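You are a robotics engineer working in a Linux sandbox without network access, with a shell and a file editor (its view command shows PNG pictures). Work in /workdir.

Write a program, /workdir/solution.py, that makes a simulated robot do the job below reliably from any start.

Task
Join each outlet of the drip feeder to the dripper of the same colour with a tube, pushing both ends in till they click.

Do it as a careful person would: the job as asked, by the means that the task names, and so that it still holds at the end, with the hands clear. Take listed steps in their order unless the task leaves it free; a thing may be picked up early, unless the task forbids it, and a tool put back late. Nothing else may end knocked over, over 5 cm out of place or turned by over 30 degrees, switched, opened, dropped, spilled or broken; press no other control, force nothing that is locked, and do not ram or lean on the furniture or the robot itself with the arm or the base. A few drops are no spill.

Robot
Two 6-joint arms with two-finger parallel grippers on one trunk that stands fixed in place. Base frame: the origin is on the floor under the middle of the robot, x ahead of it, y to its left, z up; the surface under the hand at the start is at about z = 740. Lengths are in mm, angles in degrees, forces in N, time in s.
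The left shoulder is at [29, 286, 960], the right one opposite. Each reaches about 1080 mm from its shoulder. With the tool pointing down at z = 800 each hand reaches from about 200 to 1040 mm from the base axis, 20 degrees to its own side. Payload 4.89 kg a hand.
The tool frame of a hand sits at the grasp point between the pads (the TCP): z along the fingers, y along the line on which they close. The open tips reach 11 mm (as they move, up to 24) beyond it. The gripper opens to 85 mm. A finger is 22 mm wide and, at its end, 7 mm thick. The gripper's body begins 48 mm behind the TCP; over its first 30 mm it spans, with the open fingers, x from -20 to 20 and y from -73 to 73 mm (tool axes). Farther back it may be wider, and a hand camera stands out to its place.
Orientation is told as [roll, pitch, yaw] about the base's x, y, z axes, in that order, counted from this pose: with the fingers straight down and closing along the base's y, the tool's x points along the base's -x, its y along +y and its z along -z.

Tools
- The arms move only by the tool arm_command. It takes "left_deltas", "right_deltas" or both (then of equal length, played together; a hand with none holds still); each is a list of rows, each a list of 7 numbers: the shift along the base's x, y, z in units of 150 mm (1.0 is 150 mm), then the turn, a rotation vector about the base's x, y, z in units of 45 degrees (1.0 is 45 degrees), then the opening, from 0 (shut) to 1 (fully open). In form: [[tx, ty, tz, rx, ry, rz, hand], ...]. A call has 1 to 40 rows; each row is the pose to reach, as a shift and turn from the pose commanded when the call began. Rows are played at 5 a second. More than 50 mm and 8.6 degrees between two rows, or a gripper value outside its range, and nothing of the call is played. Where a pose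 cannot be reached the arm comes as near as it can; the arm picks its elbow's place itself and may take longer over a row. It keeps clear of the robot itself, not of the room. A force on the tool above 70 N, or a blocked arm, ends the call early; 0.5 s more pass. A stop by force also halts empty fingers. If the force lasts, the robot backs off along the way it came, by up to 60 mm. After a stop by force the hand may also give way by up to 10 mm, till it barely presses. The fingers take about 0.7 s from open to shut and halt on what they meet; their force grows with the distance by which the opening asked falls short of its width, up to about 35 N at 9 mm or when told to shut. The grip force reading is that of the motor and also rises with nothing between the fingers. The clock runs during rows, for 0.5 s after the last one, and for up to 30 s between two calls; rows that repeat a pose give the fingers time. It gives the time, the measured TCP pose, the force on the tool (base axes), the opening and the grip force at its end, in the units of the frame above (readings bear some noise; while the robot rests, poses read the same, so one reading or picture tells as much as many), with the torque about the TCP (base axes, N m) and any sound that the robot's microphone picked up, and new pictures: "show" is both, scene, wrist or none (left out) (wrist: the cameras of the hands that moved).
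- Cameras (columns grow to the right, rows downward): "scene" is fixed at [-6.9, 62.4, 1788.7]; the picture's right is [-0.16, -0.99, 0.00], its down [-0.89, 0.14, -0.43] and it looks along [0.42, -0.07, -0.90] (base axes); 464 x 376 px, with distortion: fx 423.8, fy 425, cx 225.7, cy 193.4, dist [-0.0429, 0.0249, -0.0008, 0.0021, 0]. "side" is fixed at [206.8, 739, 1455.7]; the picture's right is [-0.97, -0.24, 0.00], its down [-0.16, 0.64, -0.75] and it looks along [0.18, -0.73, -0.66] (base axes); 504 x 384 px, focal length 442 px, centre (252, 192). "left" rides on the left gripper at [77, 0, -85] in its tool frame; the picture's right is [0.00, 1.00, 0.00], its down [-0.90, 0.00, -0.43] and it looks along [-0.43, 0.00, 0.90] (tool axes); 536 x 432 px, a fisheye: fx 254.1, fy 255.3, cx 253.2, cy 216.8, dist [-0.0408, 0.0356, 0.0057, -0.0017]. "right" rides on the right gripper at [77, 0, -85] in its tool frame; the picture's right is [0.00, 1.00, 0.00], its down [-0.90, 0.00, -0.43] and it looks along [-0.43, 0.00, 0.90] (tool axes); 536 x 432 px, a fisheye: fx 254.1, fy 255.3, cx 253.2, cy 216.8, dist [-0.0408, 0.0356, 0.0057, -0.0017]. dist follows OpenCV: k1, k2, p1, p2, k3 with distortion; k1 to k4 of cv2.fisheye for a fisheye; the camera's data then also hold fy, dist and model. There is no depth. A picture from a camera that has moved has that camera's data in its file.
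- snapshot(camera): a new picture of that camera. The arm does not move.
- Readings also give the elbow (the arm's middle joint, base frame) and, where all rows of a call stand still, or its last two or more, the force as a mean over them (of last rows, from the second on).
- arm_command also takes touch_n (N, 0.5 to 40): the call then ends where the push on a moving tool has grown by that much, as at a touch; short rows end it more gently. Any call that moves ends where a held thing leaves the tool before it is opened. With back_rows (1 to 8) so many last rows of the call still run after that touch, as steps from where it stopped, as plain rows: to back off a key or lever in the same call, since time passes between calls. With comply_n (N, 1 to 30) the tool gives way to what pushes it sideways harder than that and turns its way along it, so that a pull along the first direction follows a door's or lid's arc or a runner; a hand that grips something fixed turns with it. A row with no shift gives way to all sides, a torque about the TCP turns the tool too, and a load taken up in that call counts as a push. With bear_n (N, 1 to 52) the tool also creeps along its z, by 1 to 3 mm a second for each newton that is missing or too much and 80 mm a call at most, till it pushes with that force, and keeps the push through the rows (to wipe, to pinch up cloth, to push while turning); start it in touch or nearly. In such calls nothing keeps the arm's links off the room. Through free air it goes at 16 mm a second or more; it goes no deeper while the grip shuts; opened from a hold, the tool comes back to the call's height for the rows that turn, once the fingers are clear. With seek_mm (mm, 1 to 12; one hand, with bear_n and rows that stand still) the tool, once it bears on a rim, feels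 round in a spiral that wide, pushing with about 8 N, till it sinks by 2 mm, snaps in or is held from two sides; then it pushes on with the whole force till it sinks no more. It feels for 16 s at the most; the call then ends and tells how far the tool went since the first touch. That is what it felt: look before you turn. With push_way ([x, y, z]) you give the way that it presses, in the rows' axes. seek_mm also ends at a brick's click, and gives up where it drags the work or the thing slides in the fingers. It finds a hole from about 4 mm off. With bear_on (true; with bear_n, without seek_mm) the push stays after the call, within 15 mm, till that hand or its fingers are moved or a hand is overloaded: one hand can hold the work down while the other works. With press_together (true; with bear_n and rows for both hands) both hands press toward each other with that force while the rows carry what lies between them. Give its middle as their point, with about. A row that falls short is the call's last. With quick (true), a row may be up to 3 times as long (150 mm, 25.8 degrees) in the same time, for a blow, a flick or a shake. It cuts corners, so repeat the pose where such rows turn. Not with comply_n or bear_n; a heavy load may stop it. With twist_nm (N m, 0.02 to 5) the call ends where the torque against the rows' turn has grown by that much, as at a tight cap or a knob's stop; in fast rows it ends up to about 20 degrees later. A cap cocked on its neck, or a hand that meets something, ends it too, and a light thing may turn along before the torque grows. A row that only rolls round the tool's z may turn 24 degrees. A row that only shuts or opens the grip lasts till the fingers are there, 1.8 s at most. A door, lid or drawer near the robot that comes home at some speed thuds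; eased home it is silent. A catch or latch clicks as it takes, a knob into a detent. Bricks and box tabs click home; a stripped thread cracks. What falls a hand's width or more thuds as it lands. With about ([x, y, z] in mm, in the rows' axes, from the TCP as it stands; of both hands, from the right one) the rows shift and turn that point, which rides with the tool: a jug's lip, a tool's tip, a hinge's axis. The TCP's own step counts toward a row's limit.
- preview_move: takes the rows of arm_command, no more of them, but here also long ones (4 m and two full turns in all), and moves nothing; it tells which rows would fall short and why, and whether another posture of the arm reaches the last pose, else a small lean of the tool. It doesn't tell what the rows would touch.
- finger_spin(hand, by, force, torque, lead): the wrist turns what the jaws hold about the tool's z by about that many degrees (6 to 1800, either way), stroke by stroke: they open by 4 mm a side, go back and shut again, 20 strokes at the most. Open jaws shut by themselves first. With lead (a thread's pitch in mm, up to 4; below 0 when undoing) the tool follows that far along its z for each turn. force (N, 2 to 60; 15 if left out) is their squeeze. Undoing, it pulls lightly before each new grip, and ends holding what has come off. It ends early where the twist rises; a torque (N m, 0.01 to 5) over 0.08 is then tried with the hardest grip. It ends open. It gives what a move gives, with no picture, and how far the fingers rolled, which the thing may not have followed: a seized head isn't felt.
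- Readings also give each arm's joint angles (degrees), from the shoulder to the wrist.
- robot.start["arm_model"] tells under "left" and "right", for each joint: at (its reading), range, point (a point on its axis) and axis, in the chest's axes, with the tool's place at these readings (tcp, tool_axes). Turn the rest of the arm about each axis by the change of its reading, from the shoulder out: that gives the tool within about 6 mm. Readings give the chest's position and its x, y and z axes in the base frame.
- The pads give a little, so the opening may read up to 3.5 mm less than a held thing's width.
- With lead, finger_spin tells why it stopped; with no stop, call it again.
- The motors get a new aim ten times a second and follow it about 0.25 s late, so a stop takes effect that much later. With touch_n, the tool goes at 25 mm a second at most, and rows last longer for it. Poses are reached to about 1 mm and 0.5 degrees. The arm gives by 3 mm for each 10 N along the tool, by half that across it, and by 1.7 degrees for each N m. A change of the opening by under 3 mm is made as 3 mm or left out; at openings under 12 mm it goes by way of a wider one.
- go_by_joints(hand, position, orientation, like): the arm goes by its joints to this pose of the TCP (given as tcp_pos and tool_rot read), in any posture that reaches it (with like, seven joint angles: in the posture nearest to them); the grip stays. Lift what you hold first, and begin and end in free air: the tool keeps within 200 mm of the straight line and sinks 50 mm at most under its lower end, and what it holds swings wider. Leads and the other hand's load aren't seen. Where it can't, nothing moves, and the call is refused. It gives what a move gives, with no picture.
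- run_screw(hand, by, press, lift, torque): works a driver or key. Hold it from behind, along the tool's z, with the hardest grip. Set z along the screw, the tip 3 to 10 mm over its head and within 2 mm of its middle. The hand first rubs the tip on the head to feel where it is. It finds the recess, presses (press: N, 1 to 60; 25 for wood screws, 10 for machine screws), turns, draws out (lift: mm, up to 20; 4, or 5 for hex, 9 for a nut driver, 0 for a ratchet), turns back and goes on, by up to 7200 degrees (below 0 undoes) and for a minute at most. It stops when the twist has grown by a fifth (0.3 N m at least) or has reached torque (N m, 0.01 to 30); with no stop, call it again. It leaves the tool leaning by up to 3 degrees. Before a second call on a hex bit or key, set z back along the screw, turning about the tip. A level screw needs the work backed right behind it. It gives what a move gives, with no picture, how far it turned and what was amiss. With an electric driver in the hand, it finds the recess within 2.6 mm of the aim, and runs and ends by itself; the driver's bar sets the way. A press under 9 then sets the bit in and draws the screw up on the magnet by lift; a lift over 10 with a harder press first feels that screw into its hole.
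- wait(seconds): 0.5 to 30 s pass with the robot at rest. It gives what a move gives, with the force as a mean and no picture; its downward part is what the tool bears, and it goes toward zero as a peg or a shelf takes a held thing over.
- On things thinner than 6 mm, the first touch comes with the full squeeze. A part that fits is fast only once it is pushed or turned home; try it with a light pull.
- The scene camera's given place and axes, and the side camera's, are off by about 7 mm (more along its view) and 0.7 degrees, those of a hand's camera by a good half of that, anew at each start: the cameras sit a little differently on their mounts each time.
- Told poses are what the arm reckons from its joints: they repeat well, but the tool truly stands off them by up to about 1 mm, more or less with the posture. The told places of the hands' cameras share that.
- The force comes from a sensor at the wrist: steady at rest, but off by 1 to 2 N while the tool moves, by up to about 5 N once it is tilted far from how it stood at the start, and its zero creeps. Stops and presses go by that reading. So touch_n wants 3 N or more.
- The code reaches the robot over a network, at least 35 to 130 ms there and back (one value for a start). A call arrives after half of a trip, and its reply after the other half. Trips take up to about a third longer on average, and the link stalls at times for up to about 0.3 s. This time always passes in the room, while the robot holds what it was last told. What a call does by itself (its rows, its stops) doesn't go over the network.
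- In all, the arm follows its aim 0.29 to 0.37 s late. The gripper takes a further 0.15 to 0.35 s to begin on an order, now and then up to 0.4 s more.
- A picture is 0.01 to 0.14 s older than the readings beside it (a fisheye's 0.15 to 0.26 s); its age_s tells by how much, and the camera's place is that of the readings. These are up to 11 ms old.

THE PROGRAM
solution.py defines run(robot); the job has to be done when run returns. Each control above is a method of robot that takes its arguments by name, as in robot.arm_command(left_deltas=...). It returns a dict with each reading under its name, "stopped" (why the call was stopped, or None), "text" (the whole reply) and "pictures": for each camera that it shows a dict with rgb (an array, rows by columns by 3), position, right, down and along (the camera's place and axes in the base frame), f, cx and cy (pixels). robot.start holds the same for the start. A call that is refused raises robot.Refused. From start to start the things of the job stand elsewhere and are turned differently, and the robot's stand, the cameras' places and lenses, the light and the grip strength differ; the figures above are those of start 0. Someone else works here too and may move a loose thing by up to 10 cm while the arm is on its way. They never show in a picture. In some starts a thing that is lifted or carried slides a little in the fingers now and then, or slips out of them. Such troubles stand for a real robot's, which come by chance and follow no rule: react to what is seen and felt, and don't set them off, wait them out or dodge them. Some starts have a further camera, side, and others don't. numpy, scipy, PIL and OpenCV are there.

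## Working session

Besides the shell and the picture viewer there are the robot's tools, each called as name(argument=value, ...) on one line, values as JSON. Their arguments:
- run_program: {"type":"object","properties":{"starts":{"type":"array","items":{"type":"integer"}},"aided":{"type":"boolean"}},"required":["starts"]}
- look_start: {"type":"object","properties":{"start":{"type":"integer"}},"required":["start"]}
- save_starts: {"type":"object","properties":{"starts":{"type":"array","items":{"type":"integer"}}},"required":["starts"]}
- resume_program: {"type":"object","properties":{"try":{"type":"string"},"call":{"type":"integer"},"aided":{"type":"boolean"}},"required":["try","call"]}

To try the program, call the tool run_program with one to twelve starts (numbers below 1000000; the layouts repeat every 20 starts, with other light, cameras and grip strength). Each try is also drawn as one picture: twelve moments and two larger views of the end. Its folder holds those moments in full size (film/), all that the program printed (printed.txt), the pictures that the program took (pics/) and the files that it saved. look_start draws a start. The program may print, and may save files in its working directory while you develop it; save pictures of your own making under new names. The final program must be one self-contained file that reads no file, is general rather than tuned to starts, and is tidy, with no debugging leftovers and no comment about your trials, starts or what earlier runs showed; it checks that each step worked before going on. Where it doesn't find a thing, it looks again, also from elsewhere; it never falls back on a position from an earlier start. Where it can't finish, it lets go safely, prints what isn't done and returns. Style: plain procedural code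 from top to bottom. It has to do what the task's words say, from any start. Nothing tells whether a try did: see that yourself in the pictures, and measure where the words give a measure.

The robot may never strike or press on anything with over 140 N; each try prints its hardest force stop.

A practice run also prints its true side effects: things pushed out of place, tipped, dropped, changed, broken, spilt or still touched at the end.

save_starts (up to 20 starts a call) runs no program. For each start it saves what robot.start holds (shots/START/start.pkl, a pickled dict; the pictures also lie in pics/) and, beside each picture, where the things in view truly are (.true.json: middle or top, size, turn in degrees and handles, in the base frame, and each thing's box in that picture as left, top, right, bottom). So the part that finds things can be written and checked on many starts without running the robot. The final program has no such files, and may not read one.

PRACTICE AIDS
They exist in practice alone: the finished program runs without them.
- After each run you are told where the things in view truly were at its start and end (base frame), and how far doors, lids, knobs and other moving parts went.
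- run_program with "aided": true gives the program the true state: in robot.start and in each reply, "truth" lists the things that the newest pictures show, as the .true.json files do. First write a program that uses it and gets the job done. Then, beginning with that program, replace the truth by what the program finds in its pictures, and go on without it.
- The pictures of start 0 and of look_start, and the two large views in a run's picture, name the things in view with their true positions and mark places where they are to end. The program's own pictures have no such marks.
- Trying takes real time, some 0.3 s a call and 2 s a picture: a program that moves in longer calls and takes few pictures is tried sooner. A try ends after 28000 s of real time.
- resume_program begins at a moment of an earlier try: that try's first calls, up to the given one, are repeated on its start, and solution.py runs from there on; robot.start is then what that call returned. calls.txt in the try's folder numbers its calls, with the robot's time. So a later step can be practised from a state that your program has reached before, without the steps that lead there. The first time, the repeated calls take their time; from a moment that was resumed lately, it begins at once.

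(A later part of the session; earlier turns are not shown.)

run_program(starts=[117,102,104,106,108,109,111,112,114,115,116,119])

```text
start 117: the program ran to its end; ended at 693 s after 586 calls; force stops 0; side effects: none; picture: runs/033_start117/film.png
truly, at the start (base frame, mm): drip tube middle [280.0, 180.0, 752.0]; tube end middle [257.0, 304.0, 755.0], turned 41.0 degrees; tube end middle [301.0, 305.0, 755.0], turned 33.0 degrees; drip tube middle [283.0, -105.0, 752.0]; tube end middle [260.0, 19.0, 755.0], turned 41.0 degrees; tube end middle [304.0, 20.0, 755.0], turned 33.0 degrees; drip tube middle [286.0, -390.0, 752.0]; tube end middle [263.0, -266.0, 755.0], turned 41.0 degrees; tube end middle [307.0, -265.0, 755.0], turned 33.0 degrees; drip tube middle [368.0, 181.0, 752.0]; tube end middle [345.0, 305.0, 755.0], turned 41.0 degrees; tube end middle [389.0, 306.0, 755.0], turned 33.0 degrees; drip tube middle [371.0, -104.0, 752.0]; tube end middle [348.0, 20.0, 755.0], turned 41.0 degrees; tube end middle [392.0, 21.0, 755.0], turned 33.0 degrees; drip tube middle [374.0, -389.0, 752.0]
truly, at the end (base frame, mm): drip tube middle [431.0, -262.0, 843.0]; tube end middle [485.0, -434.0, 840.0], turned -177.0 degrees; tube end middle [443.0, -89.0, 791.0], turned -71.0 degrees; drip tube middle [371.0, 82.0, 840.0]; tube end middle [479.0, 136.0, 839.0], turned -111.0 degrees; tube end middle [442.0, -9.0, 791.0], turned 154.0 degrees; drip tube middle [394.0, -217.0, 828.0]; tube end middle [484.0, -274.0, 840.0], turned 156.0 degrees; tube end middle [443.0, -129.0, 792.0], turned 131.0 degrees; drip tube middle [373.0, 135.0, 851.0]; tube end middle [478.0, 216.0, 839.0], turned -135.0 degrees; tube end middle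 [442.0, 31.0, 791.0], turned 149.0 degrees; drip tube middle [415.0, 129.0, 828.0]; tube end middle [477.0, 296.0, 839.0], turned -125.0 degrees; tube end middle [443.0, -48.0, 791.0], turned 82.0 degrees; drip tube middle [409.0, -278.0, 810.0]
-0.3] False
  566   push 0 0 depth 9.1 load 13.2 [-1.   0.3] False
  567   heard snap
  567   push 0 0 depth 13.0 load 8.1 [-0.4 -0.6] True
  570 checkpoint call 491
  575 over 1 tubes sure 0.94 []
  575 pick [-145.2, 384.4, 6.5, 89.8, -0.0] left 25 0 90.41792963955629
  582   fit [-145.2, 384.9, 6.1, 89.4, -0.6] match 0.89
  585   near [-145.2, 385.0, 6.3, 88.8, -2.6] match 0.91
  585   near flat [-145.2, 385.3, 6.4, 88.9, -0.6] match 0.91
  587   down [ 0.5  0.1 -0.3 -0.   0.1  0. ] [ 0.6 -0.3 -1.1]
  588   grip 12.8 held [-12.5   0.   28.3 180.   25.1] y 0.5
  589 outlet 2 50 55
  597   in hand [ 0.  -0.6  1.  -0.   1.9] tip 1.4 match 0.67
  597   socket [-0.   0.7  0.5] clarity 0.24 drift 0.6
  604   hold [-5.3 -7.3 46. ] [ 75. -40. 125.] -15 15
  604   probe [0. 0.] 0
  607   push 0 0 depth 2.6 load 1.0 [-1.3 -1.1] False
  608   push 0 0 depth 4.1 load 3.2 [-1.1  1.1] False
  609   push 0 0 depth 7.1 load 3.4 [-1.2  1.9] False
  610   push 0 0 depth 7.9 load 7.3 [1.1 0.3] False
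  611   push 0 0 depth 8.5 load 9.9 [-0.8 -0.3] False
  612   push 0 0 depth 9.8 load 15.4 [2.1 2.8] False
  612   heard snap
  612   push 0 0 depth 13.9 load 9.2 [-1.1 -0.1] True
  618 checkpoint call 529
  622 over 0 tubes sure 0.75 [[-131.1, 178.7, 6.5, 65.4, 0.0]]
  625 drag right [-135.7  168.7   24. ] [ -90.1 -349.2   26. ] yaw -114 to 81 tilt 0
  635   grip 12.8 [-0.5  0.4  1. ]
  646 checkpoint call 545
  652 over 0 tubes sure 0.95 [[-113.2, -358.5, 6.5, -105.1, -0.0]]
  652 pick [-113.2, -358.5, 6.5, -105.1, -0.0] right 32 0 -104.51327632619775
  659   fit [-113.2, -358.6, 6.5, -105.7, 1.3] match 0.89
  663   near [-113.2, -358.4, 6.2, -105.1, -1.4] match 0.88
  663   near flat [-113.3, -358.7, 6.4, -105.2, 0.6] match 0.87
  664   down [-0.3  0.2 -0.2 -0.2  0.1  0.2] [ 1.   0.4 -0.9]
  666   grip 12.8 held [-10.5   0.   30.9 180.   32.1] y 0.4
  666 dripper 5 yaw 0.0 room 19 swing 200
  678   in hand [-0.   0.4  2.7  0.   2.1] tip 3.1 match 0.89
  678   socket [ 0.2 -0.   0. ] clarity 0.64 drift -0.4
  678   probe [0. 0.] 0
  681   push 0 0 depth 2.9 load -0.0 [ 1.1 -0.4] False
  682   push 0 0 depth 4.4 load 2.5 [ 0.5 -0.4] False
  683   push 0 0 depth 6.1 load 6.7 [-0.3 -0.4] False
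  683   push 0 0 depth 8.0 load 7.2 [0.  1.8] False
  684   push 0 0 depth 9.5 load 12.7 [ 0.1 -0.5] False
  685   heard snap
  685   push 0 0 depth 13.4 load 7.4 [-0.9 -0.5] True
  688 checkpoint call 580
  692 over 0 tubes sure 1.00 []
  692 filled [0, 1, 2, 3, 4, 5, 6, 7, 8, 9, 10, 11]

start 102: the program ran to its end; ended at 753 s after 571 calls; force stops 0; side effects: none; picture: runs/033_start102/film.png
truly, at the start (base frame, mm): drip tube middle [467.0, 89.0, 752.0]; tube end middle [450.0, 214.0, 755.0], turned 38.0 degrees; tube end middle [494.0, 213.0, 755.0], turned 30.0 degrees; drip tube middle [455.0, -196.0, 752.0]; tube end middle [439.0, -70.0, 755.0], turned 38.0 degrees; tube end middle [483.0, -72.0, 755.0], turned 30.0 degrees; drip tube middle [444.0, -481.0, 752.0]; tube end middle [427.0, -355.0, 755.0], turned 38.0 degrees; tube end middle [471.0, -357.0, 755.0], turned 30.0 degrees; drip tube middle [555.0, 85.0, 752.0]; tube end middle [538.0, 211.0, 755.0], turned 38.0 degrees; tube end middle [582.0, 209.0, 755.0], turned 30.0 degrees; drip tube middle [543.0, -199.0, 752.0]; tube end middle [527.0, -74.0, 755.0], turned 38.0 degrees; tube end middle [571.0, -76.0, 755.0], turned 30.0 degrees; drip tube middle [532.0, -484.0, 752.0]
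truly, at the end (base frame, mm): drip tube middle [595.0, -361.0, 850.0]; tube end middle [641.0, -535.0, 839.0], turned 174.0 degrees; tube end middle [616.0, -189.0, 791.0], turned 116.0 degrees; drip tube middle [552.0, -15.0, 840.0]; tube end middle [664.0, 34.0, 839.0], turned -120.0 degrees; tube end middle [619.0, -109.0, 791.0], turned 115.0 degrees; drip tube middle [574.0, -316.0, 813.0]; tube end middle [647.0, -375.0, 839.0], turned 146.0 degrees; tube end middle [614.0, -229.0, 791.0], turned 85.0 degrees; drip tube middle [558.0, 38.0, 851.0]; tube end middle [667.0, 114.0, 839.0], turned -136.0 degrees; tube end middle [621.0, -69.0, 791.0], turned 179.0 degrees; drip tube middle [599.0, 30.0, 827.0]; tube end middle [670.0, 194.0, 839.0], turned -124.0 degrees; tube end middle [618.0, -148.0, 791.0], turned 81.0 degrees; drip tube middle [573.0, -374.0, 809.0]
 0.2] False
  613   heard snap
  613   push 0 0 depth 12.4 load 6.7 [-0.7  0.8] True
  617 checkpoint call 471
  622 over 1 tubes sure 0.95 []
  622 pick [-145.3, 384.6, 6.5, 89.7, -0.0] left 15 0 87.2669410947396
  629   fit [-145.5, 385.9, 4.0, 90.4, 3.8] match 0.89
  633   near [-146.0, 384.7, 5.5, 89.1, -1.7] match 0.91
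  633   near flat [-146.0, 384.6, 6.0, 89.2, 0.3] match 0.91
  635   down [-0.7  0.5  0.3  0.1 -0.2 -0.1] [ 0.3  0.2 -0.6]
  636   grip 12.9 held [-13.6  -0.   25.6 180.   14.8] y -0.7
  638 outlet 2 50 55
  646   in hand [ 0.  -0.2 -0.5 -0.  -1.1] tip -0.7 match 0.75
  646   socket [ 0.  -0.7  0.6] clarity 0.24 drift 0.2
  653   hold [-6.1 -5.1 42.8] [ 75. -40. 125.] -15 15
  653   probe [0. 0.] 0
  656   push 0 0 depth 3.3 load 1.7 [-0.5 -0.1] False
  657   push 0 0 depth 4.6 load 3.2 [-1.4 -1.6] False
  658   push 0 0 depth 6.3 load 5.7 [-1.8  0.7] False
  659   push 0 0 depth 8.5 load 6.6 [0.3 0. ] False
  660   push 0 0 depth 9.7 load 10.8 [0.6 0.5] False
  661   push 0 0 depth 10.4 load 14.4 [1.5 1. ] False
  662   heard snap
  662   push 0 0 depth 14.5 load 8.4 [-2.1 -0.3] True
  666 checkpoint call 508
  672 over 0 tubes sure 0.62 [[-142.8, 213.1, 6.5, 70.8, 0.0]]
  677 over 0 tubes sure 0.94 [[-143.8, 213.6, 6.5, 73.0, -0.0]]
  681 drag right [-147.   203.1   24. ] [ -90.1 -349.2   26. ] yaw -109 to 78 tilt 0
  690   grip 12.9 [ 0.2 -0.6  2.3]
  702 checkpoint call 529
  709 over 0 tubes sure 0.96 [[-101.3, -359.3, 6.5, -98.2, -0.0]]
  709 pick [-101.3, -359.3, 6.5, -98.2, -0.0] right 32 0 -100.60265703885705
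  716   fit [-101.4, -359.0, 6.9, -99.3, 0.9] match 0.89
  720   near [-101.3, -359.1, 6.0, -98.9, -1.6] match 0.88
  720   near flat [-101.3, -359.4, 6.2, -99.0, 0.4] match 0.86
  721   down [-0.3 -0.1  0.5  0.   0.1 -0.1] [-1.1  1.6  2.1]
  723   grip 12.9 held [-10.    0.   31.4 180.   32.1] y 0.3
  724 dripper 5 yaw 0.0 room 18 swing 240
  737   in hand [-0.  -0.8  2.1  0.   5.5] tip 3.3 match 0.86
  737   socket [ 0.3 -1.  -0. ] clarity 0.61 drift 0.8
  737   probe [0. 0.] 0
  740   push 0 0 depth 2.0 load 2.4 [0.4 1. ] False
  741   push 0 0 depth 3.8 load 5.3 [-1.  2.] False
  742   push 0 0 depth 6.1 load 5.5 [-0.9  0.8] False
  743   push 0 0 depth 7.1 load 9.4 [-0.7  0.8] False
  744   push 0 0 depth 7.9 load 12.6 [-0.1  0.3] False
  745   heard snap
  745   push 0 0 depth 12.6 load 10.1 [ 1.8 -1. ] True
  747 checkpoint call 565
  752 over 0 tubes sure 1.00 []
  752 filled [0, 1, 2, 3, 4, 5, 6, 7, 8, 9, 10, 11]

start 104: the program ran to its end; ended at 688 s after 584 calls; force stops 0; side effects: none; picture: runs/033_start104/film.png
truly, at the start (base frame, mm): drip tube middle [299.0, 209.0, 752.0]; tube end middle [270.0, 332.0, 755.0], turned 44.0 degrees; tube end middle [314.0, 335.0, 755.0], turned 35.0 degrees; drip tube middle [316.0, -75.0, 752.0]; tube end middle [287.0, 48.0, 755.0], turned 44.0 degrees; tube end middle [331.0, 50.0, 755.0], turned 35.0 degrees; drip tube middle [332.0, -360.0, 752.0]; tube end middle [303.0, -237.0, 755.0], turned 44.0 degrees; tube end middle [347.0, -234.0, 755.0], turned 35.0 degrees; drip tube middle [387.0, 214.0, 752.0]; tube end middle [358.0, 337.0, 755.0], turned 44.0 degrees; tube end middle [402.0, 340.0, 755.0], turned 35.0 degrees; drip tube middle [403.0, -70.0, 752.0]; tube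 end middle [374.0, 53.0, 755.0], turned 44.0 degrees; tube end middle [418.0, 56.0, 755.0], turned 35.0 degrees; drip tube middle [420.0, -355.0, 752.0]
truly, at the end (base frame, mm): drip tube middle [466.0, -226.0, 847.0]; tube end middle [533.0, -395.0, 839.0], turned 177.0 degrees; tube end middle [475.0, -53.0, 791.0], turned 154.0 degrees; drip tube middle [394.0, 116.0, 839.0]; tube end middle [500.0, 174.0, 839.0], turned -117.0 degrees; tube end middle [470.0, 28.0, 791.0], turned 116.0 degrees; drip tube middle [439.0, -185.0, 816.0]; tube end middle [524.0, -235.0, 839.0], turned 156.0 degrees; tube end middle [477.0, -92.0, 791.0], turned 93.0 degrees; drip tube middle [394.0, 168.0, 850.0]; tube end middle [495.0, 254.0, 839.0], turned -129.0 degrees; tube end middle [467.0, 68.0, 791.0], turned 170.0 degrees; drip tube middle [435.0, 163.0, 828.0]; tube end middle [491.0, 333.0, 840.0], turned -121.0 degrees; tube end middle [472.0, -12.0, 791.0], turned 86.0 degrees; drip tube middle [459.0, -237.0, 811.0]
[-0.5  0.6] False
  562   push 0 0 depth 8.9 load 14.1 [-0.5  1.1] False
  562   heard snap
  562   push 0 0 depth 13.0 load 7.8 [-0.6 -0.1] True
  565 checkpoint call 486
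  570 over 1 tubes sure 0.94 []
  570 pick [-145.0, 383.7, 6.5, 88.2, -0.0] left 25 0 91.19498433774197
  577   fit [-144.9, 385.5, 4.7, 87.8, 0.1] match 0.86
  580   near [-145.9, 385.3, 5.4, 89.1, -2.9] match 0.85
  580   near flat [-145.8, 385.1, 5.9, 89.0, -0.9] match 0.84
  582   down [ 0.1 -0.2  0.9 -0.2  0.1  0. ] [0.3 0.2 0. ]
  583   grip 12.7 held [-12.4   0.   28.9 180.   25.1] y 0.2
  584 outlet 2 50 55
  592   in hand [ 0.  -0.5  0.6 -0.   2.1] tip 1.0 match 0.67
  592   socket [0.  0.4 0.5] clarity 0.19 drift 0.5
  599   hold [-3.5 -7.9 42.9] [ 75. -40. 125.] -15 15
  599   probe [0. 0.] 0
  602   push 0 0 depth 3.0 load 0.5 [-0.4  0.5] False
  603   push 0 0 depth 4.5 load 2.5 [-0.2 -0.3] False
  604   push 0 0 depth 5.7 load 5.4 [-0.8  1.3] False
  604   push 0 0 depth 8.5 load 6.3 [-0.7 -0.1] False
  605   push 0 0 depth 9.4 load 10.9 [1.9 2.3] False
  606   push 0 0 depth 10.4 load 14.5 [ 0.1 -0.3] False
  607   heard snap
  607   push 0 0 depth 14.3 load 8.4 [-1.2 -0.7] True
  612 checkpoint call 524
  616 over 0 tubes sure 0.80 [[-133.0, 174.5, 6.5, 65.7, 0.0]]
  619 drag right [-137.6  164.4   24. ] [ -90.1 -349.2   26. ] yaw -111 to 83 tilt 0
  629   grip 12.7 [0.1 0.2 1. ]
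  641 checkpoint call 540
  647 over 0 tubes sure 0.95 [[-118.8, -352.5, 6.5, -108.9, -0.0]]
  647 pick [-118.8, -352.5, 6.5, -108.9, -0.0] right 32 0 -105.82534590706038
  654   fit [-117.9, -350.2, 10.5, -108.2, -4.8] match 0.81
  657   near [-117.4, -353.3, 6.9, -109.4, -2.1] match 0.89
  657   near flat [-117.6, -353.9, 6.7, -109.8, -0.1] match 0.89
  659   down [ 0.3  0.6  1.  -0.  -0.3 -0.3] [ 1.4  1.3 -1.1]
  660   grip 12.7 held [-11.3   0.   31.1 180.   31.7] y 0.0
  661 dripper 5 yaw -7.5 room 18 swing 240
  672   in hand [-0.  -0.2  1.2  0.   3. ] tip 1.8 match 0.87
  672   socket [1.1 0.  0. ] clarity 0.65 drift 0.2
  672   probe [0. 0.] 0
  675   push 0 0 depth 2.8 load 1.9 [-1.   1.2] False
  676   push 0 0 depth 3.7 load 4.1 [-0.3  1.1] False
  676   push 0 0 depth 6.4 load 5.3 [-0.5  0.7] False
  677   push 0 0 depth 7.7 load 10.0 [-0.6  0.5] False
  678   push 0 0 depth 8.7 load 13.0 [-0.5  0.4] False
  679   heard snap
  679   push 0 0 depth 12.9 load 9.8 [1.2 0.5] True
  682 checkpoint call 578
  687 over 0 tubes sure 1.00 []
  687 filled [0, 1, 2, 3, 4, 5, 6, 7, 8, 9, 10, 11]

start 106: the program ran to its end; ended at 709 s after 608 calls; force stops 0; side effects: none; picture: runs/033_start106/film.png
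truly, at the start (base frame, mm): drip tube middle [386.0, 287.0, 752.0]; tube end middle [376.0, 414.0, 755.0], turned 35.0 degrees; tube end middle [420.0, 409.0, 755.0], turned 26.0 degrees; drip tube middle [358.0, 4.0, 752.0]; tube end middle [348.0, 130.0, 755.0], turned 35.0 degrees; tube end middle [392.0, 126.0, 755.0], turned 26.0 degrees; drip tube middle [330.0, -280.0, 752.0]; tube end middle [321.0, -154.0, 755.0], turned 35.0 degrees; tube end middle [364.0, -158.0, 755.0], turned 26.0 degrees; drip tube middle [473.0, 279.0, 752.0]; tube end middle [464.0, 405.0, 755.0], turned 35.0 degrees; tube end middle [508.0, 401.0, 755.0], turned 26.0 degrees; drip tube middle [445.0, -5.0, 752.0]; tube end middle [436.0, 121.0, 755.0], turned 35.0 degrees; tube end middle [480.0, 117.0, 755.0], turned 26.0 degrees; drip tube middle [418.0, -288.0, 752.0]
truly, at the end (base frame, mm): drip tube middle [482.0, -169.0, 844.0]; tube end middle [523.0, -345.0, 840.0], turned 178.0 degrees; tube end middle [519.0, 2.0, 791.0], turned 125.0 degrees; drip tube middle [465.0, 181.0, 837.0]; tube end middle [579.0, 222.0, 839.0], turned -120.0 degrees; tube end middle [526.0, 82.0, 791.0], turned 95.0 degrees; drip tube middle [463.0, -122.0, 818.0]; tube end middle [539.0, -186.0, 840.0], turned 148.0 degrees; tube end middle [515.0, -38.0, 791.0], turned 81.0 degrees; drip tube middle [473.0, 232.0, 846.0]; tube end middle [587.0, 301.0, 839.0], turned -136.0 degrees; tube end middle [530.0, 122.0, 791.0], turned 97.0 degrees; drip tube middle [515.0, 222.0, 825.0]; tube end middle [595.0, 381.0, 839.0], turned -122.0 degrees; tube end middle [522.0, 43.0, 791.0], turned 78.0 degrees; drip tube middle [476.0, -178.0, 811.0]
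  0.9]
  582   push 9 0 depth 0.0 load 8.8 [-0.1] False
  583   heard snap
  583   push 9 0 depth 3.9 load 8.6 [-0.5] True
  586 checkpoint call 510
  591 over 1 tubes sure 0.95 []
  591 pick [-145.4, 385.3, 6.5, 89.9, -0.0] left 15 0 84.4413842744143
  598   fit [-145.0, 384.5, 6.7, 88.9, -2.4] match 0.88
  601   near [-144.7, 385.6, 5.5, 88.9, -3.3] match 0.88
  601   near flat [-144.7, 385.5, 6.0, 89.1, -1.3] match 0.88
  603   down [ 0.3  0.3  0.4  0.1 -0.4  0.2] [-0.1  0.5  0.1]
  604   grip 12.8 held [-13.8   0.   25.2 180.   15.1] y 0.1
  605 outlet 2 50 55
  613   in hand [ 0.  -0.4 -0.8 -0.  -2.8] tip -1.4 match 0.78
  613   socket [ 0.  -0.   0.5] clarity 0.22 drift 0.4
  619   hold [ -7.8 -10.8  41. ] [ 75. -40. 125.] -15 15
  619   probe [0. 0.] 0
  622   push 0 0 depth 3.0 load 0.3 [-0.4  0.6] False
  623   push 0 0 depth 4.9 load 2.7 [-0.9 -0.5] False
  624   push 0 0 depth 6.1 load 4.5 [-0.   0.6] False
  625   push 0 0 depth 8.6 load 5.3 [-1.  -0.9] False
  626   push 0 0 depth 10.1 load 10.2 [2.4 0. ] False
  627   push 0 0 depth 10.9 load 13.5 [ 0.7 -0.1] False
  627   heard snap
  627   push 0 0 depth 14.9 load 9.1 [-0.7  1.5] True
  631 checkpoint call 547
  636 over 0 tubes sure 0.72 [[-143.3, 214.7, 6.5, 71.3, 0.0]]
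  640 over 0 tubes sure 0.93 [[-144.8, 215.4, 6.5, 73.7, -0.0]]
  645 drag right [-147.8  204.9   24. ] [ -90.1 -349.2   26. ] yaw -112 to 75 tilt 0
  654   grip 12.8 [-0.6 -1.1  2.7]
  665 checkpoint call 568
  671 over 0 tubes sure 0.95 [[-114.9, -353.3, 6.5, -109.0, -0.0]]
  671 pick [-114.9, -353.3, 6.5, -109.0, -0.0] right 32 0 -114.49688504883424
  678   fit [-115.1, -353.2, 6.7, -110.5, 1.9] match 0.88
  681   near [-114.9, -354.0, 5.6, -109.9, 0.0] match 0.89
  681   near flat [-115.0, -353.9, 6.0, -110.2, 2.0] match 0.87
  683   down [-0.9  0.1  0.6  0.2  0.2 -0.3] [-0.4 -1.4  2.5]
  684   grip 12.8 held [ -9.6  -0.   32.5 180.   32.2] y -0.1
  685 dripper 5 yaw -7.5 room 18 swing 240
  696   in hand [ 0.  -0.8  0.   0.   2.4] tip 0.5 match 0.89
  696   socket [ 0.2 -0.  -0. ] clarity 0.76 drift 0.8
  696   probe [0. 0.] 0
  699   push 0 0 depth 2.0 load 2.9 [0.  0.5] False
  700   push 0 0 depth 3.3 load 6.3 [-0.1 -0.1] False
  700   push 0 0 depth 5.6 load 6.3 [-0.2 -0. ] False
  701   push 0 0 depth 6.7 load 10.9 [-0.4 -0.1] False
  702   heard snap
  702   push 0 0 depth 10.8 load 7.5 [ 0.2 -0.3] True
  704 checkpoint call 602
  709 over 0 tubes sure 1.00 []
  709 filled [0, 1, 2, 3, 4, 5, 6, 7, 8, 9, 10, 11]

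start 108: the program ran to its end; ended at 724 s after 595 calls; force stops 0; side effects: none; picture: runs/033_start108/film.png
truly, at the start (base frame, mm): drip tube middle [316.0, 251.0, 752.0]; tube end middle [302.0, 377.0, 755.0], turned 37.0 degrees; tube end middle [346.0, 374.0, 755.0], turned 29.0 degrees; drip tube middle [299.0, -34.0, 752.0]; tube end middle [285.0, 92.0, 755.0], turned 37.0 degrees; tube end middle [329.0, 89.0, 755.0], turned 29.0 degrees; drip tube middle [281.0, -318.0, 752.0]; tube end middle [267.0, -192.0, 755.0], turned 37.0 degrees; tube end middle [311.0, -195.0, 755.0], turned 29.0 degrees; drip tube middle [404.0, 245.0, 752.0]; tube end middle [390.0, 371.0, 755.0], turned 37.0 degrees; tube end middle [434.0, 368.0, 755.0], turned 29.0 degrees; drip tube middle [387.0, -39.0, 752.0]; tube end middle [373.0, 87.0, 755.0], turned 37.0 degrees; tube end middle [416.0, 84.0, 755.0], turned 29.0 degrees; drip tube middle [369.0, -324.0, 752.0]
truly, at the end (base frame, mm): drip tube middle [434.0, -201.0, 850.0]; tube end middle [477.0, -376.0, 840.0], turned -176.0 degrees; tube end middle [459.0, -30.0, 791.0], turned -104.0 degrees; drip tube middle [399.0, 146.0, 840.0]; tube end middle [511.0, 192.0, 839.0], turned -119.0 degrees; tube end middle [464.0, 51.0, 791.0], turned 98.0 degrees; drip tube middle [415.0, -155.0, 815.0]; tube end middle [487.0, -217.0, 840.0], turned 149.0 degrees; tube end middle [457.0, -69.0, 791.0], turned 85.0 degrees; drip tube middle [406.0, 198.0, 850.0]; tube end middle [516.0, 272.0, 840.0], turned -131.0 degrees; tube end middle [467.0, 91.0, 791.0], turned 108.0 degrees; drip tube middle [448.0, 190.0, 828.0]; tube end middle [521.0, 352.0, 839.0], turned -124.0 degrees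; tube end middle [462.0, 11.0, 791.0], turned 81.0 degrees; drip tube middle [411.0, -216.0, 810.0]
2  0.3] False
  588   push 0 0 depth 7.1 load 7.7 [-1.1  0.4] False
  589   push 0 0 depth 8.2 load 12.8 [ 0.2 -1. ] False
  590   heard snap
  590   push 0 0 depth 11.6 load 8.5 [0.9 1.1] True
  594 checkpoint call 500
  599 over 1 tubes sure 0.95 []
  599 pick [-145.2, 383.8, 6.5, 90.6, -0.0] left 25 5 87.33688116597818
  606   fit [-144.8, 383.7, 6.7, 89.3, -3.0] match 0.89
  609   near [-144.2, 386.5, 4.5, 90.2, -2.7] match 0.89
  609   near flat [-144.3, 386.0, 5.5, 90.5, -0.7] match 0.89
  611   down [-0.7  0.2  0.1 -0.2  0.3 -0.1] [-1.1  0.5  1. ]
  613   grip 12.8 held [-11.3  -0.   30.7 180.   25.2] y -0.7
  614 outlet 2 50 55
  622   in hand [ 0.   0.  -0.6 -0.   0.2] tip -0.5 match 0.79
  622   socket [0.  0.6 0.3] clarity 0.24 drift -0.0
  629   hold [-5.3 -7.6 42.9] [ 75. -40. 125.] -15 15
  629   probe [0. 0.] 0
  632   push 0 0 depth 2.4 load -0.2 [-0.3  0. ] False
  633   push 0 0 depth 4.4 load 1.8 [ 1.  -0.9] False
  634   push 0 0 depth 5.7 load 4.1 [ 0.1 -0.8] False
  634   push 0 0 depth 8.5 load 5.2 [0.4 1.2] False
  635   push 0 0 depth 9.2 load 7.8 [ 0.6 -1.2] False
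  636   push 0 0 depth 10.6 load 14.3 [1.4 1.6] False
  637   heard snap
  637   push 0 0 depth 14.4 load 7.5 [-0.1 -1.7] True
  641 checkpoint call 537
  646 over 0 tubes sure 0.78 [[-130.1, 179.0, 6.5, 62.4, 0.0]]
  652 drag left [-138.1  163.7   26. ] [ -89. -343.   28.] yaw -121 to 77 tilt -15
  663   grip 12.8 [-0.3 -0.1  2.8]
  675 checkpoint call 554
  684 over 0 tubes sure 0.94 [[-133.4, -351.2, 6.5, -110.2, -0.0]]
  684 pick [-133.4, -351.2, 6.5, -110.2, -0.0] right 32 0 -113.50668328182854
  691   fit [-134.4, -352.2, 5.0, -112.4, 3.5] match 0.84
  695   near [-134.5, -351.3, 5.5, -111.3, -0.9] match 0.89
  695   near flat [-134.4, -351.2, 6.0, -111.4, 1.1] match 0.87
  697   down [-0.4 -0.6  0.4 -0.1  0.1 -0.2] [-0.5  1.2 -0.5]
  698   grip 12.8 held [ -9.2   0.   31.6 180.   32. ] y 0.2
  699 dripper 5 yaw 0.0 room 17 swing 240
  710   in hand [-0.  -1.5  0.6  0.   4.6] tip 1.5 match 0.86
  710   socket [-0.   0.2  0. ] clarity 0.63 drift 1.5
  710   probe [0. 0.] 0
  713   push 0 0 depth 2.1 load 2.3 [-2.2 -0.5] False
  713   push 0 0 depth 3.8 load 5.9 [-0.8 -0. ] False
  714   push 0 0 depth 5.9 load 7.0 [-0.4  2.4] False
  715   push 0 0 depth 7.0 load 11.8 [-0.3  0.1] False
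  716   heard snap
  716   push 0 0 depth 11.3 load 7.7 [-1.7 -0. ] True
  719 checkpoint call 589
  724 over 0 tubes sure 1.00 []
  724 filled [0, 1, 2, 3, 4, 5, 6, 7, 8, 9, 10, 11]

start 109: the program ran to its end; ended at 760 s after 605 calls; force stops 0; side effects: none; picture: runs/033_start109/film.png
truly, at the start (base frame, mm): drip tube middle [320.0, 210.0, 752.0]; tube end middle [302.0, 335.0, 755.0], turned 39.0 degrees; tube end middle [346.0, 334.0, 755.0], turned 30.0 degrees; drip tube middle [311.0, -75.0, 752.0]; tube end middle [293.0, 50.0, 755.0], turned 39.0 degrees; tube end middle [337.0, 49.0, 755.0], turned 30.0 degrees; drip tube middle [301.0, -360.0, 752.0]; tube end middle [283.0, -235.0, 755.0], turned 39.0 degrees; tube end middle [327.0, -236.0, 755.0], turned 30.0 degrees; drip tube middle [408.0, 207.0, 752.0]; tube end middle [390.0, 332.0, 755.0], turned 39.0 degrees; tube end middle [434.0, 331.0, 755.0], turned 30.0 degrees; drip tube middle [398.0, -78.0, 752.0]; tube end middle [381.0, 47.0, 755.0], turned 39.0 degrees; tube end middle [425.0, 46.0, 755.0], turned 30.0 degrees; drip tube middle [389.0, -363.0, 752.0]
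truly, at the end (base frame, mm): drip tube middle [450.0, -238.0, 849.0]; tube end middle [498.0, -412.0, 839.0], turned 172.0 degrees; tube end middle [471.0, -66.0, 791.0], turned 95.0 degrees; drip tube middle [406.0, 108.0, 840.0]; tube end middle [517.0, 157.0, 839.0], turned -120.0 degrees; tube end middle [474.0, 14.0, 791.0], turned 95.0 degrees; drip tube middle [429.0, -191.0, 817.0]; tube end middle [503.0, -253.0, 839.0], turned 150.0 degrees; tube end middle [470.0, -106.0, 791.0], turned 86.0 degrees; drip tube middle [410.0, 160.0, 851.0]; tube end middle [520.0, 237.0, 839.0], turned -139.0 degrees; tube end middle [475.0, 54.0, 791.0], turned 121.0 degrees; drip tube middle [451.0, 152.0, 828.0]; tube end middle [522.0, 316.0, 839.0], turned -124.0 degrees; tube end middle [472.0, -25.0, 791.0], turned 81.0 degrees; drip tube middle [431.0, -252.0, 809.0]
.9, 89.1, -1.0] match 0.91
  626   near flat [-144.7, 386.3, 6.2, 89.3, 1.0] match 0.91
  628   down [-0.6  0.2  0.   0.1  0.  -0.3] [-0.6 -0.6  1. ]
  630   grip 12.9 held [-13.9  -0.   25.5 180.   14.9] y -0.6
  630 outlet 2 50 55
  639   in hand [ 0.   0.7 -0.3 -0.   0.4] tip -0.2 match 0.72
  639   socket [-0.  -0.1  0.4] clarity 0.17 drift -0.7
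  646   hold [-4.4 -8.2 44.3] [ 75. -40. 125.] -15 15
  646   probe [0. 0.] 0
  649   push 0 0 depth 2.8 load 0.2 [ 0.4 -0.6] False
  650   push 0 0 depth 4.7 load 2.4 [-0.6 -0.7] False
  651   push 0 0 depth 6.4 load 6.0 [-0.8  1.8] False
  652   push 0 0 depth 8.2 load 5.8 [0.9 0.1] False
  653   push 0 0 depth 9.1 load 10.6 [0.1 0.8] False
  654   push 0 0 depth 10.3 load 15.0 [2.4 1.9] False
  655   push 0 0 depth 10.7 load 17.9 [ 0.9 -1.1] False
  661   behind 7.6 [-1.9  0.1 -0.1]
  662   push 9 0 depth 0.4 load 10.8 [0.4] False
  663   heard snap
  663   push 9 0 depth 5.0 load 7.1 [0.3] True
  667 checkpoint call 536
  672 over 0 tubes sure 0.64 [[-146.0, 215.7, 6.5, 73.3, 0.0]]
  676 over 0 tubes sure 0.94 [[-146.8, 215.9, 6.5, 73.2, -0.0]]
  682 drag right [-150.   205.4   24. ] [ -90.1 -349.2   26. ] yaw -109 to 78 tilt 0
  691   grip 12.9 [ 0.  -0.1  0.8]
  703 checkpoint call 557
  709 over 0 tubes sure 0.93 [[-102.9, -360.2, 6.5, -97.0, -0.0]]
  709 pick [-102.9, -360.2, 6.5, -97.0, -0.0] right 32 0 -98.74040912388058
  716   fit [-103.3, -361.2, 4.8, -99.1, 4.1] match 0.84
  720   near [-103.7, -359.7, 5.7, -97.5, -0.9] match 0.88
  720   near flat [-103.7, -359.7, 6.1, -97.6, 1.1] match 0.87
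  722   down [ 0.4  0.3 -0.2  0.   0.4 -0.1] [ 0.  -0.5  0. ]
  724   grip 12.9 held [-10.6  -0.   31.5 180.   31.9] y -0.2
  724 dripper 5 yaw 0.0 room 18 swing 240
  736   in hand [-0.  -0.5 -0.   0.   0. ] tip -0.0 match 0.89
  736   socket [0.4 0.1 0. ] clarity 0.48 drift 0.5
  736   probe [0. 0.] 0
  738   push 0 0 depth 1.5 load 8.1 [-2.8  0.1] False
  740   probe [2.5 0. ] 0
  743   push 0 0 depth 0.5 load 11.2 [-2.1 -0.5] False
  744   probe [-2.5  0. ] 0
  747   push 0 0 depth 2.3 load 2.9 [-0.9  0.1] False
  748   push 0 0 depth 3.7 load 5.7 [-0.5 -0.1] False
  749   push 0 0 depth 5.8 load 7.6 [-0.3 -0.1] False
  750   push 0 0 depth 7.1 load 12.0 [-0.6 -0.3] False
  751   push 0 0 depth 7.9 load 15.8 [0.  2.2] False
  752   heard snap
  752   push 0 0 depth 12.3 load 11.5 [ 1.3 -0.3] True
  754 checkpoint call 599
  760 over 0 tubes sure 1.00 []
  760 filled [0, 1, 2, 3, 4, 5, 6, 7, 8, 9, 10, 11]

start 111: the program ran to its end; ended at 746 s after 580 calls; force stops 0; side effects: none; picture: runs/033_start111/film.png
truly, at the start (base frame, mm): drip tube middle [380.0, 208.0, 752.0]; tube end middle [366.0, 333.0, 755.0], turned 37.0 degrees; tube end middle [409.0, 331.0, 755.0], turned 29.0 degrees; drip tube middle [363.0, -77.0, 752.0]; tube end middle [348.0, 49.0, 755.0], turned 37.0 degrees; tube end middle [392.0, 46.0, 755.0], turned 29.0 degrees; drip tube middle [346.0, -361.0, 752.0]; tube end middle [331.0, -236.0, 755.0], turned 37.0 degrees; tube end middle [375.0, -238.0, 755.0], turned 29.0 degrees; drip tube middle [468.0, 202.0, 752.0]; tube end middle [453.0, 328.0, 755.0], turned 37.0 degrees; tube end middle [497.0, 325.0, 755.0], turned 29.0 degrees; drip tube middle [451.0, -82.0, 752.0]; tube end middle [436.0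, 44.0, 755.0], turned 37.0 degrees; tube end middle [480.0, 41.0, 755.0], turned 29.0 degrees; drip tube middle [433.0, -367.0, 752.0]
truly, at the end (base frame, mm): drip tube middle [499.0, -243.0, 850.0]; tube end middle [541.0, -419.0, 840.0], turned 172.0 degrees; tube end middle [523.0, -73.0, 791.0], turned 101.0 degrees; drip tube middle [463.0, 104.0, 839.0]; tube end middle [575.0, 149.0, 840.0], turned -120.0 degrees; tube end middle [528.0, 8.0, 791.0], turned 156.0 degrees; drip tube middle [480.0, -198.0, 815.0]; tube end middle [550.0, -260.0, 840.0], turned 148.0 degrees; tube end middle [521.0, -112.0, 791.0], turned 85.0 degrees; drip tube middle [469.0, 156.0, 848.0]; tube end middle [580.0, 229.0, 839.0], turned -136.0 degrees; tube end middle [531.0, 48.0, 791.0], turned -139.0 degrees; drip tube middle [512.0, 147.0, 827.0]; tube end middle [585.0, 309.0, 839.0], turned -123.0 degrees; tube end middle [526.0, -32.0, 791.0], turned 79.0 degrees; drip tube middle [477.0, -257.0, 810.0]
 [-1.1  0.2] True
  608 checkpoint call 479
  614 over 1 tubes sure 0.95 []
  614 pick [-145.2, 384.8, 6.5, 89.9, -0.0] left 15 0 86.44030791360154
  621   fit [-145.0, 385.5, 6.6, 89.5, 2.2] match 0.89
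  624   near [-145.2, 385.7, 6.3, 89.3, -1.6] match 0.88
  624   near flat [-145.2, 386.0, 6.4, 89.6, 0.4] match 0.88
  626   down [ 0.   0.5  0.1 -0.1 -0.2 -0.1] [-0.8  0.2 -0.4]
  628   grip 12.7 held [-13.7   0.   24.8 180.   14.8] y 0.1
  629 outlet 2 50 55
  637   in hand [-0.  -0.1 -1.1  0.  -1.7] tip -1.5 match 0.79
  637   socket [-0.   0.8  0.8] clarity 0.19 drift 0.1
  644   hold [-4.1 -9.7 44. ] [ 75. -40. 125.] -15 15
  644   probe [0. 0.] 0
  647   push 0 0 depth 2.4 load 0.0 [0.2 0.1] False
  648   push 0 0 depth 3.4 load 2.3 [ 0.3 -1.7] False
  649   push 0 0 depth 5.0 load 5.2 [0.6 0.5] False
  650   push 0 0 depth 7.1 load 5.5 [ 0.7 -0.8] False
  651   push 0 0 depth 7.8 load 10.1 [1.2 1.6] False
  652   push 0 0 depth 9.2 load 14.2 [1.5 0.1] False
  653   push 0 0 depth 10.3 load 17.3 [-1.   1.1] False
  659   behind 7.6 [-0.1  0.4 -0.4]
  660   push 9 0 depth 0.9 load 7.5 [0.1] False
  661   heard snap
  661   push 9 0 depth 2.8 load 10.6 [1.1] True
  667 checkpoint call 523
  672 over 0 tubes sure 0.88 [[-144.8, 218.0, 6.5, 81.1, -0.0]]
  674 drag right [-146.5  207.2   24. ] [ -90.1 -349.2   26. ] yaw -102 to 77 tilt 0
  684   grip 12.7 [-0.8 -0.2  3. ]
  696 checkpoint call 538
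  702 over 0 tubes sure 0.96 [[-103.0, -358.4, 6.5, -98.0, -0.0]]
  702 pick [-103.0, -358.4, 6.5, -98.0, -0.0] right 32 0 -101.51876006790036
  709   fit [-102.7, -357.5, 8.0, -97.4, -1.1] match 0.88
  713   near [-102.1, -359.4, 5.8, -98.3, -0.1] match 0.90
  713   near flat [-102.1, -359.5, 6.2, -98.3, 1.9] match 0.89
  715   down [-0.9  0.3  0.2  0.1 -0.2  0.1] [ 0.4 -1.7 -0.3]
  716   grip 12.7 held [-10.2   0.   31.8 180.   31.8] y 1.0
  717 dripper 5 yaw 0.0 room 17 swing 240
  729   in hand [-0.  -0.2  0.5  0.   2.9] tip 1.1 match 0.87
  729   socket [0.4 0.5 0. ] clarity 0.73 drift 0.2
  729   probe [0. 0.] 0
  732   push 0 0 depth 2.2 load 1.5 [-1.5  0.3] False
  733   push 0 0 depth 3.5 load 3.4 [-0.7  0.3] False
  734   push 0 0 depth 4.8 load 6.2 [1.5 1.2] False
  735   push 0 0 depth 7.6 load 8.5 [-0.5  0.3] False
  736   push 0 0 depth 8.7 load 12.4 [-0.7 -0.1] False
  737   heard snap
  737   push 0 0 depth 11.8 load 8.8 [-0.7 -0.7] True
  740 checkpoint call 574
  746 over 0 tubes sure 1.00 []
  746 filled [0, 1, 2, 3, 4, 5, 6, 7, 8, 9, 10, 11]

start 112: the program ran to its end; ended at 722 s after 584 calls; force stops 0; side effects: none; picture: runs/033_start112/film.png
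truly, at the start (base frame, mm): drip tube middle [332.0, 198.0, 752.0]; tube end middle [313.0, 324.0, 755.0], turned 39.0 degrees; tube end middle [357.0, 323.0, 755.0], turned 31.0 degrees; drip tube middle [324.0, -86.0, 752.0]; tube end middle [306.0, 39.0, 755.0], turned 39.0 degrees; tube end middle [349.0, 38.0, 755.0], turned 31.0 degrees; drip tube middle [316.0, -371.0, 752.0]; tube end middle [298.0, -246.0, 755.0], turned 39.0 degrees; tube end middle [342.0, -247.0, 755.0], turned 31.0 degrees; drip tube middle [420.0, 196.0, 752.0]; tube end middle [401.0, 321.0, 755.0], turned 39.0 degrees; tube end middle [445.0, 320.0, 755.0], turned 31.0 degrees; drip tube middle [412.0, -89.0, 752.0]; tube end middle [393.0, 37.0, 755.0], turned 39.0 degrees; tube end middle [437.0, 35.0, 755.0], turned 31.0 degrees; drip tube middle [404.0, -374.0, 752.0]
truly, at the end (base frame, mm): drip tube middle [466.0, -249.0, 850.0]; tube end middle [514.0, -422.0, 839.0], turned 175.0 degrees; tube end middle [484.0, -77.0, 791.0], turned 114.0 degrees; drip tube middle [418.0, 96.0, 840.0]; tube end middle [529.0, 147.0, 839.0], turned -120.0 degrees; tube end middle [487.0, 4.0, 791.0], turned 105.0 degrees; drip tube middle [445.0, -202.0, 817.0]; tube end middle [518.0, -263.0, 840.0], turned 149.0 degrees; tube end middle [483.0, -117.0, 791.0], turned 87.0 degrees; drip tube middle [423.0, 149.0, 852.0]; tube end middle [531.0, 227.0, 840.0], turned -136.0 degrees; tube end middle [488.0, 43.0, 791.0], turned 102.0 degrees; drip tube middle [464.0, 142.0, 828.0]; tube end middle [533.0, 306.0, 839.0], turned -125.0 degrees; tube end middle [485.0, -36.0, 791.0], turned 82.0 degrees; drip tube middle [445.0, -263.0, 810.0]
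7.9 [ 0.8 -1. ] True
  590 checkpoint call 481
  596 over 1 tubes sure 0.95 []
  596 pick [-145.1, 385.0, 6.5, 89.5, -0.0] left 15 0 88.23758803251405
  602   fit [-145.0, 385.0, 7.1, 89.1, -0.7] match 0.89
  606   near [-144.5, 386.3, 5.8, 89.1, -0.0] match 0.92
  606   near flat [-144.5, 386.3, 6.2, 89.2, 2.0] match 0.92
  608   down [-0.4  0.1  0.7 -0.3 -0.1 -0.1] [-1.1  0.  -0.4]
  609   grip 12.7 held [-13.6  -0.   26.5 180.   14.9] y -0.4
  610 outlet 2 50 55
  618   in hand [ 0.  -0.7 -0.3 -0.   0.5] tip -0.2 match 0.79
  618   socket [-0.   0.6  0.2] clarity 0.21 drift 0.7
  625   hold [-6.  -6.7 41.7] [ 75. -40. 125.] -15 15
  625   probe [0. 0.] 0
  627   push 0 0 depth 2.1 load -0.4 [-0.2 -0.7] False
  628   push 0 0 depth 3.8 load 1.7 [-0.6  0.1] False
  629   push 0 0 depth 5.3 load 5.0 [-0.8  0.1] False
  630   push 0 0 depth 7.5 load 4.1 [-0.5  0.2] False
  631   push 0 0 depth 8.7 load 9.4 [2.3 1.4] False
  632   push 0 0 depth 9.5 load 14.3 [0.3 1.1] False
  633   push 0 0 depth 9.9 load 17.3 [1.3 2. ] False
  634   heard snap
  634   push 0 0 depth 14.3 load 11.6 [-1.1 -1.3] True
  639 checkpoint call 520
  644 over 0 tubes sure 0.66 [[-154.5, 186.2, 6.5, -115.5, -0.0]]
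  648 over 0 tubes sure 0.94 [[-145.4, 212.5, 6.5, 72.5, -0.0]]
  652 drag right [-148.7  202.    24. ] [ -90.1 -349.2   26. ] yaw -109 to 79 tilt 0
  662   grip 12.7 [-0.7 -1.6  6.3]
  674 checkpoint call 541
  680 over 0 tubes sure 0.95 [[-100.8, -361.5, 6.5, -97.6, -0.0]]
  680 pick [-100.8, -361.5, 6.5, -97.6, -0.0] right 32 0 -98.94027983028545
  687   fit [-100.7, -361.6, 5.4, -99.2, 4.2] match 0.87
  691   near [-100.7, -360.5, 5.7, -97.6, -0.7] match 0.87
  691   near flat [-100.7, -360.5, 6.1, -97.7, 1.3] match 0.86
  692   down [-0.4  0.   0.6  0.1  0.2  0. ] [-1.2 -0.2  1. ]
  694   grip 12.7 held [ -9.7   0.   31.9 180.   32.2] y 0.3
  695 dripper 5 yaw 0.0 room 18 swing 240
  706   in hand [-0.  -0.5  1.1  0.   4.9] tip 2.1 match 0.90
  706   socket [ 0.   0.4 -0. ] clarity 0.63 drift 0.5
  706   probe [0. 0.] 0
  709   push 0 0 depth 2.1 load 2.7 [-1.6  0.6] False
  710   push 0 0 depth 3.8 load 6.4 [-0.9  0.2] False
  710   push 0 0 depth 5.8 load 8.0 [-0.8 -0.1] False
  712   push 0 0 depth 6.8 load 11.3 [-0.7 -0.6] False
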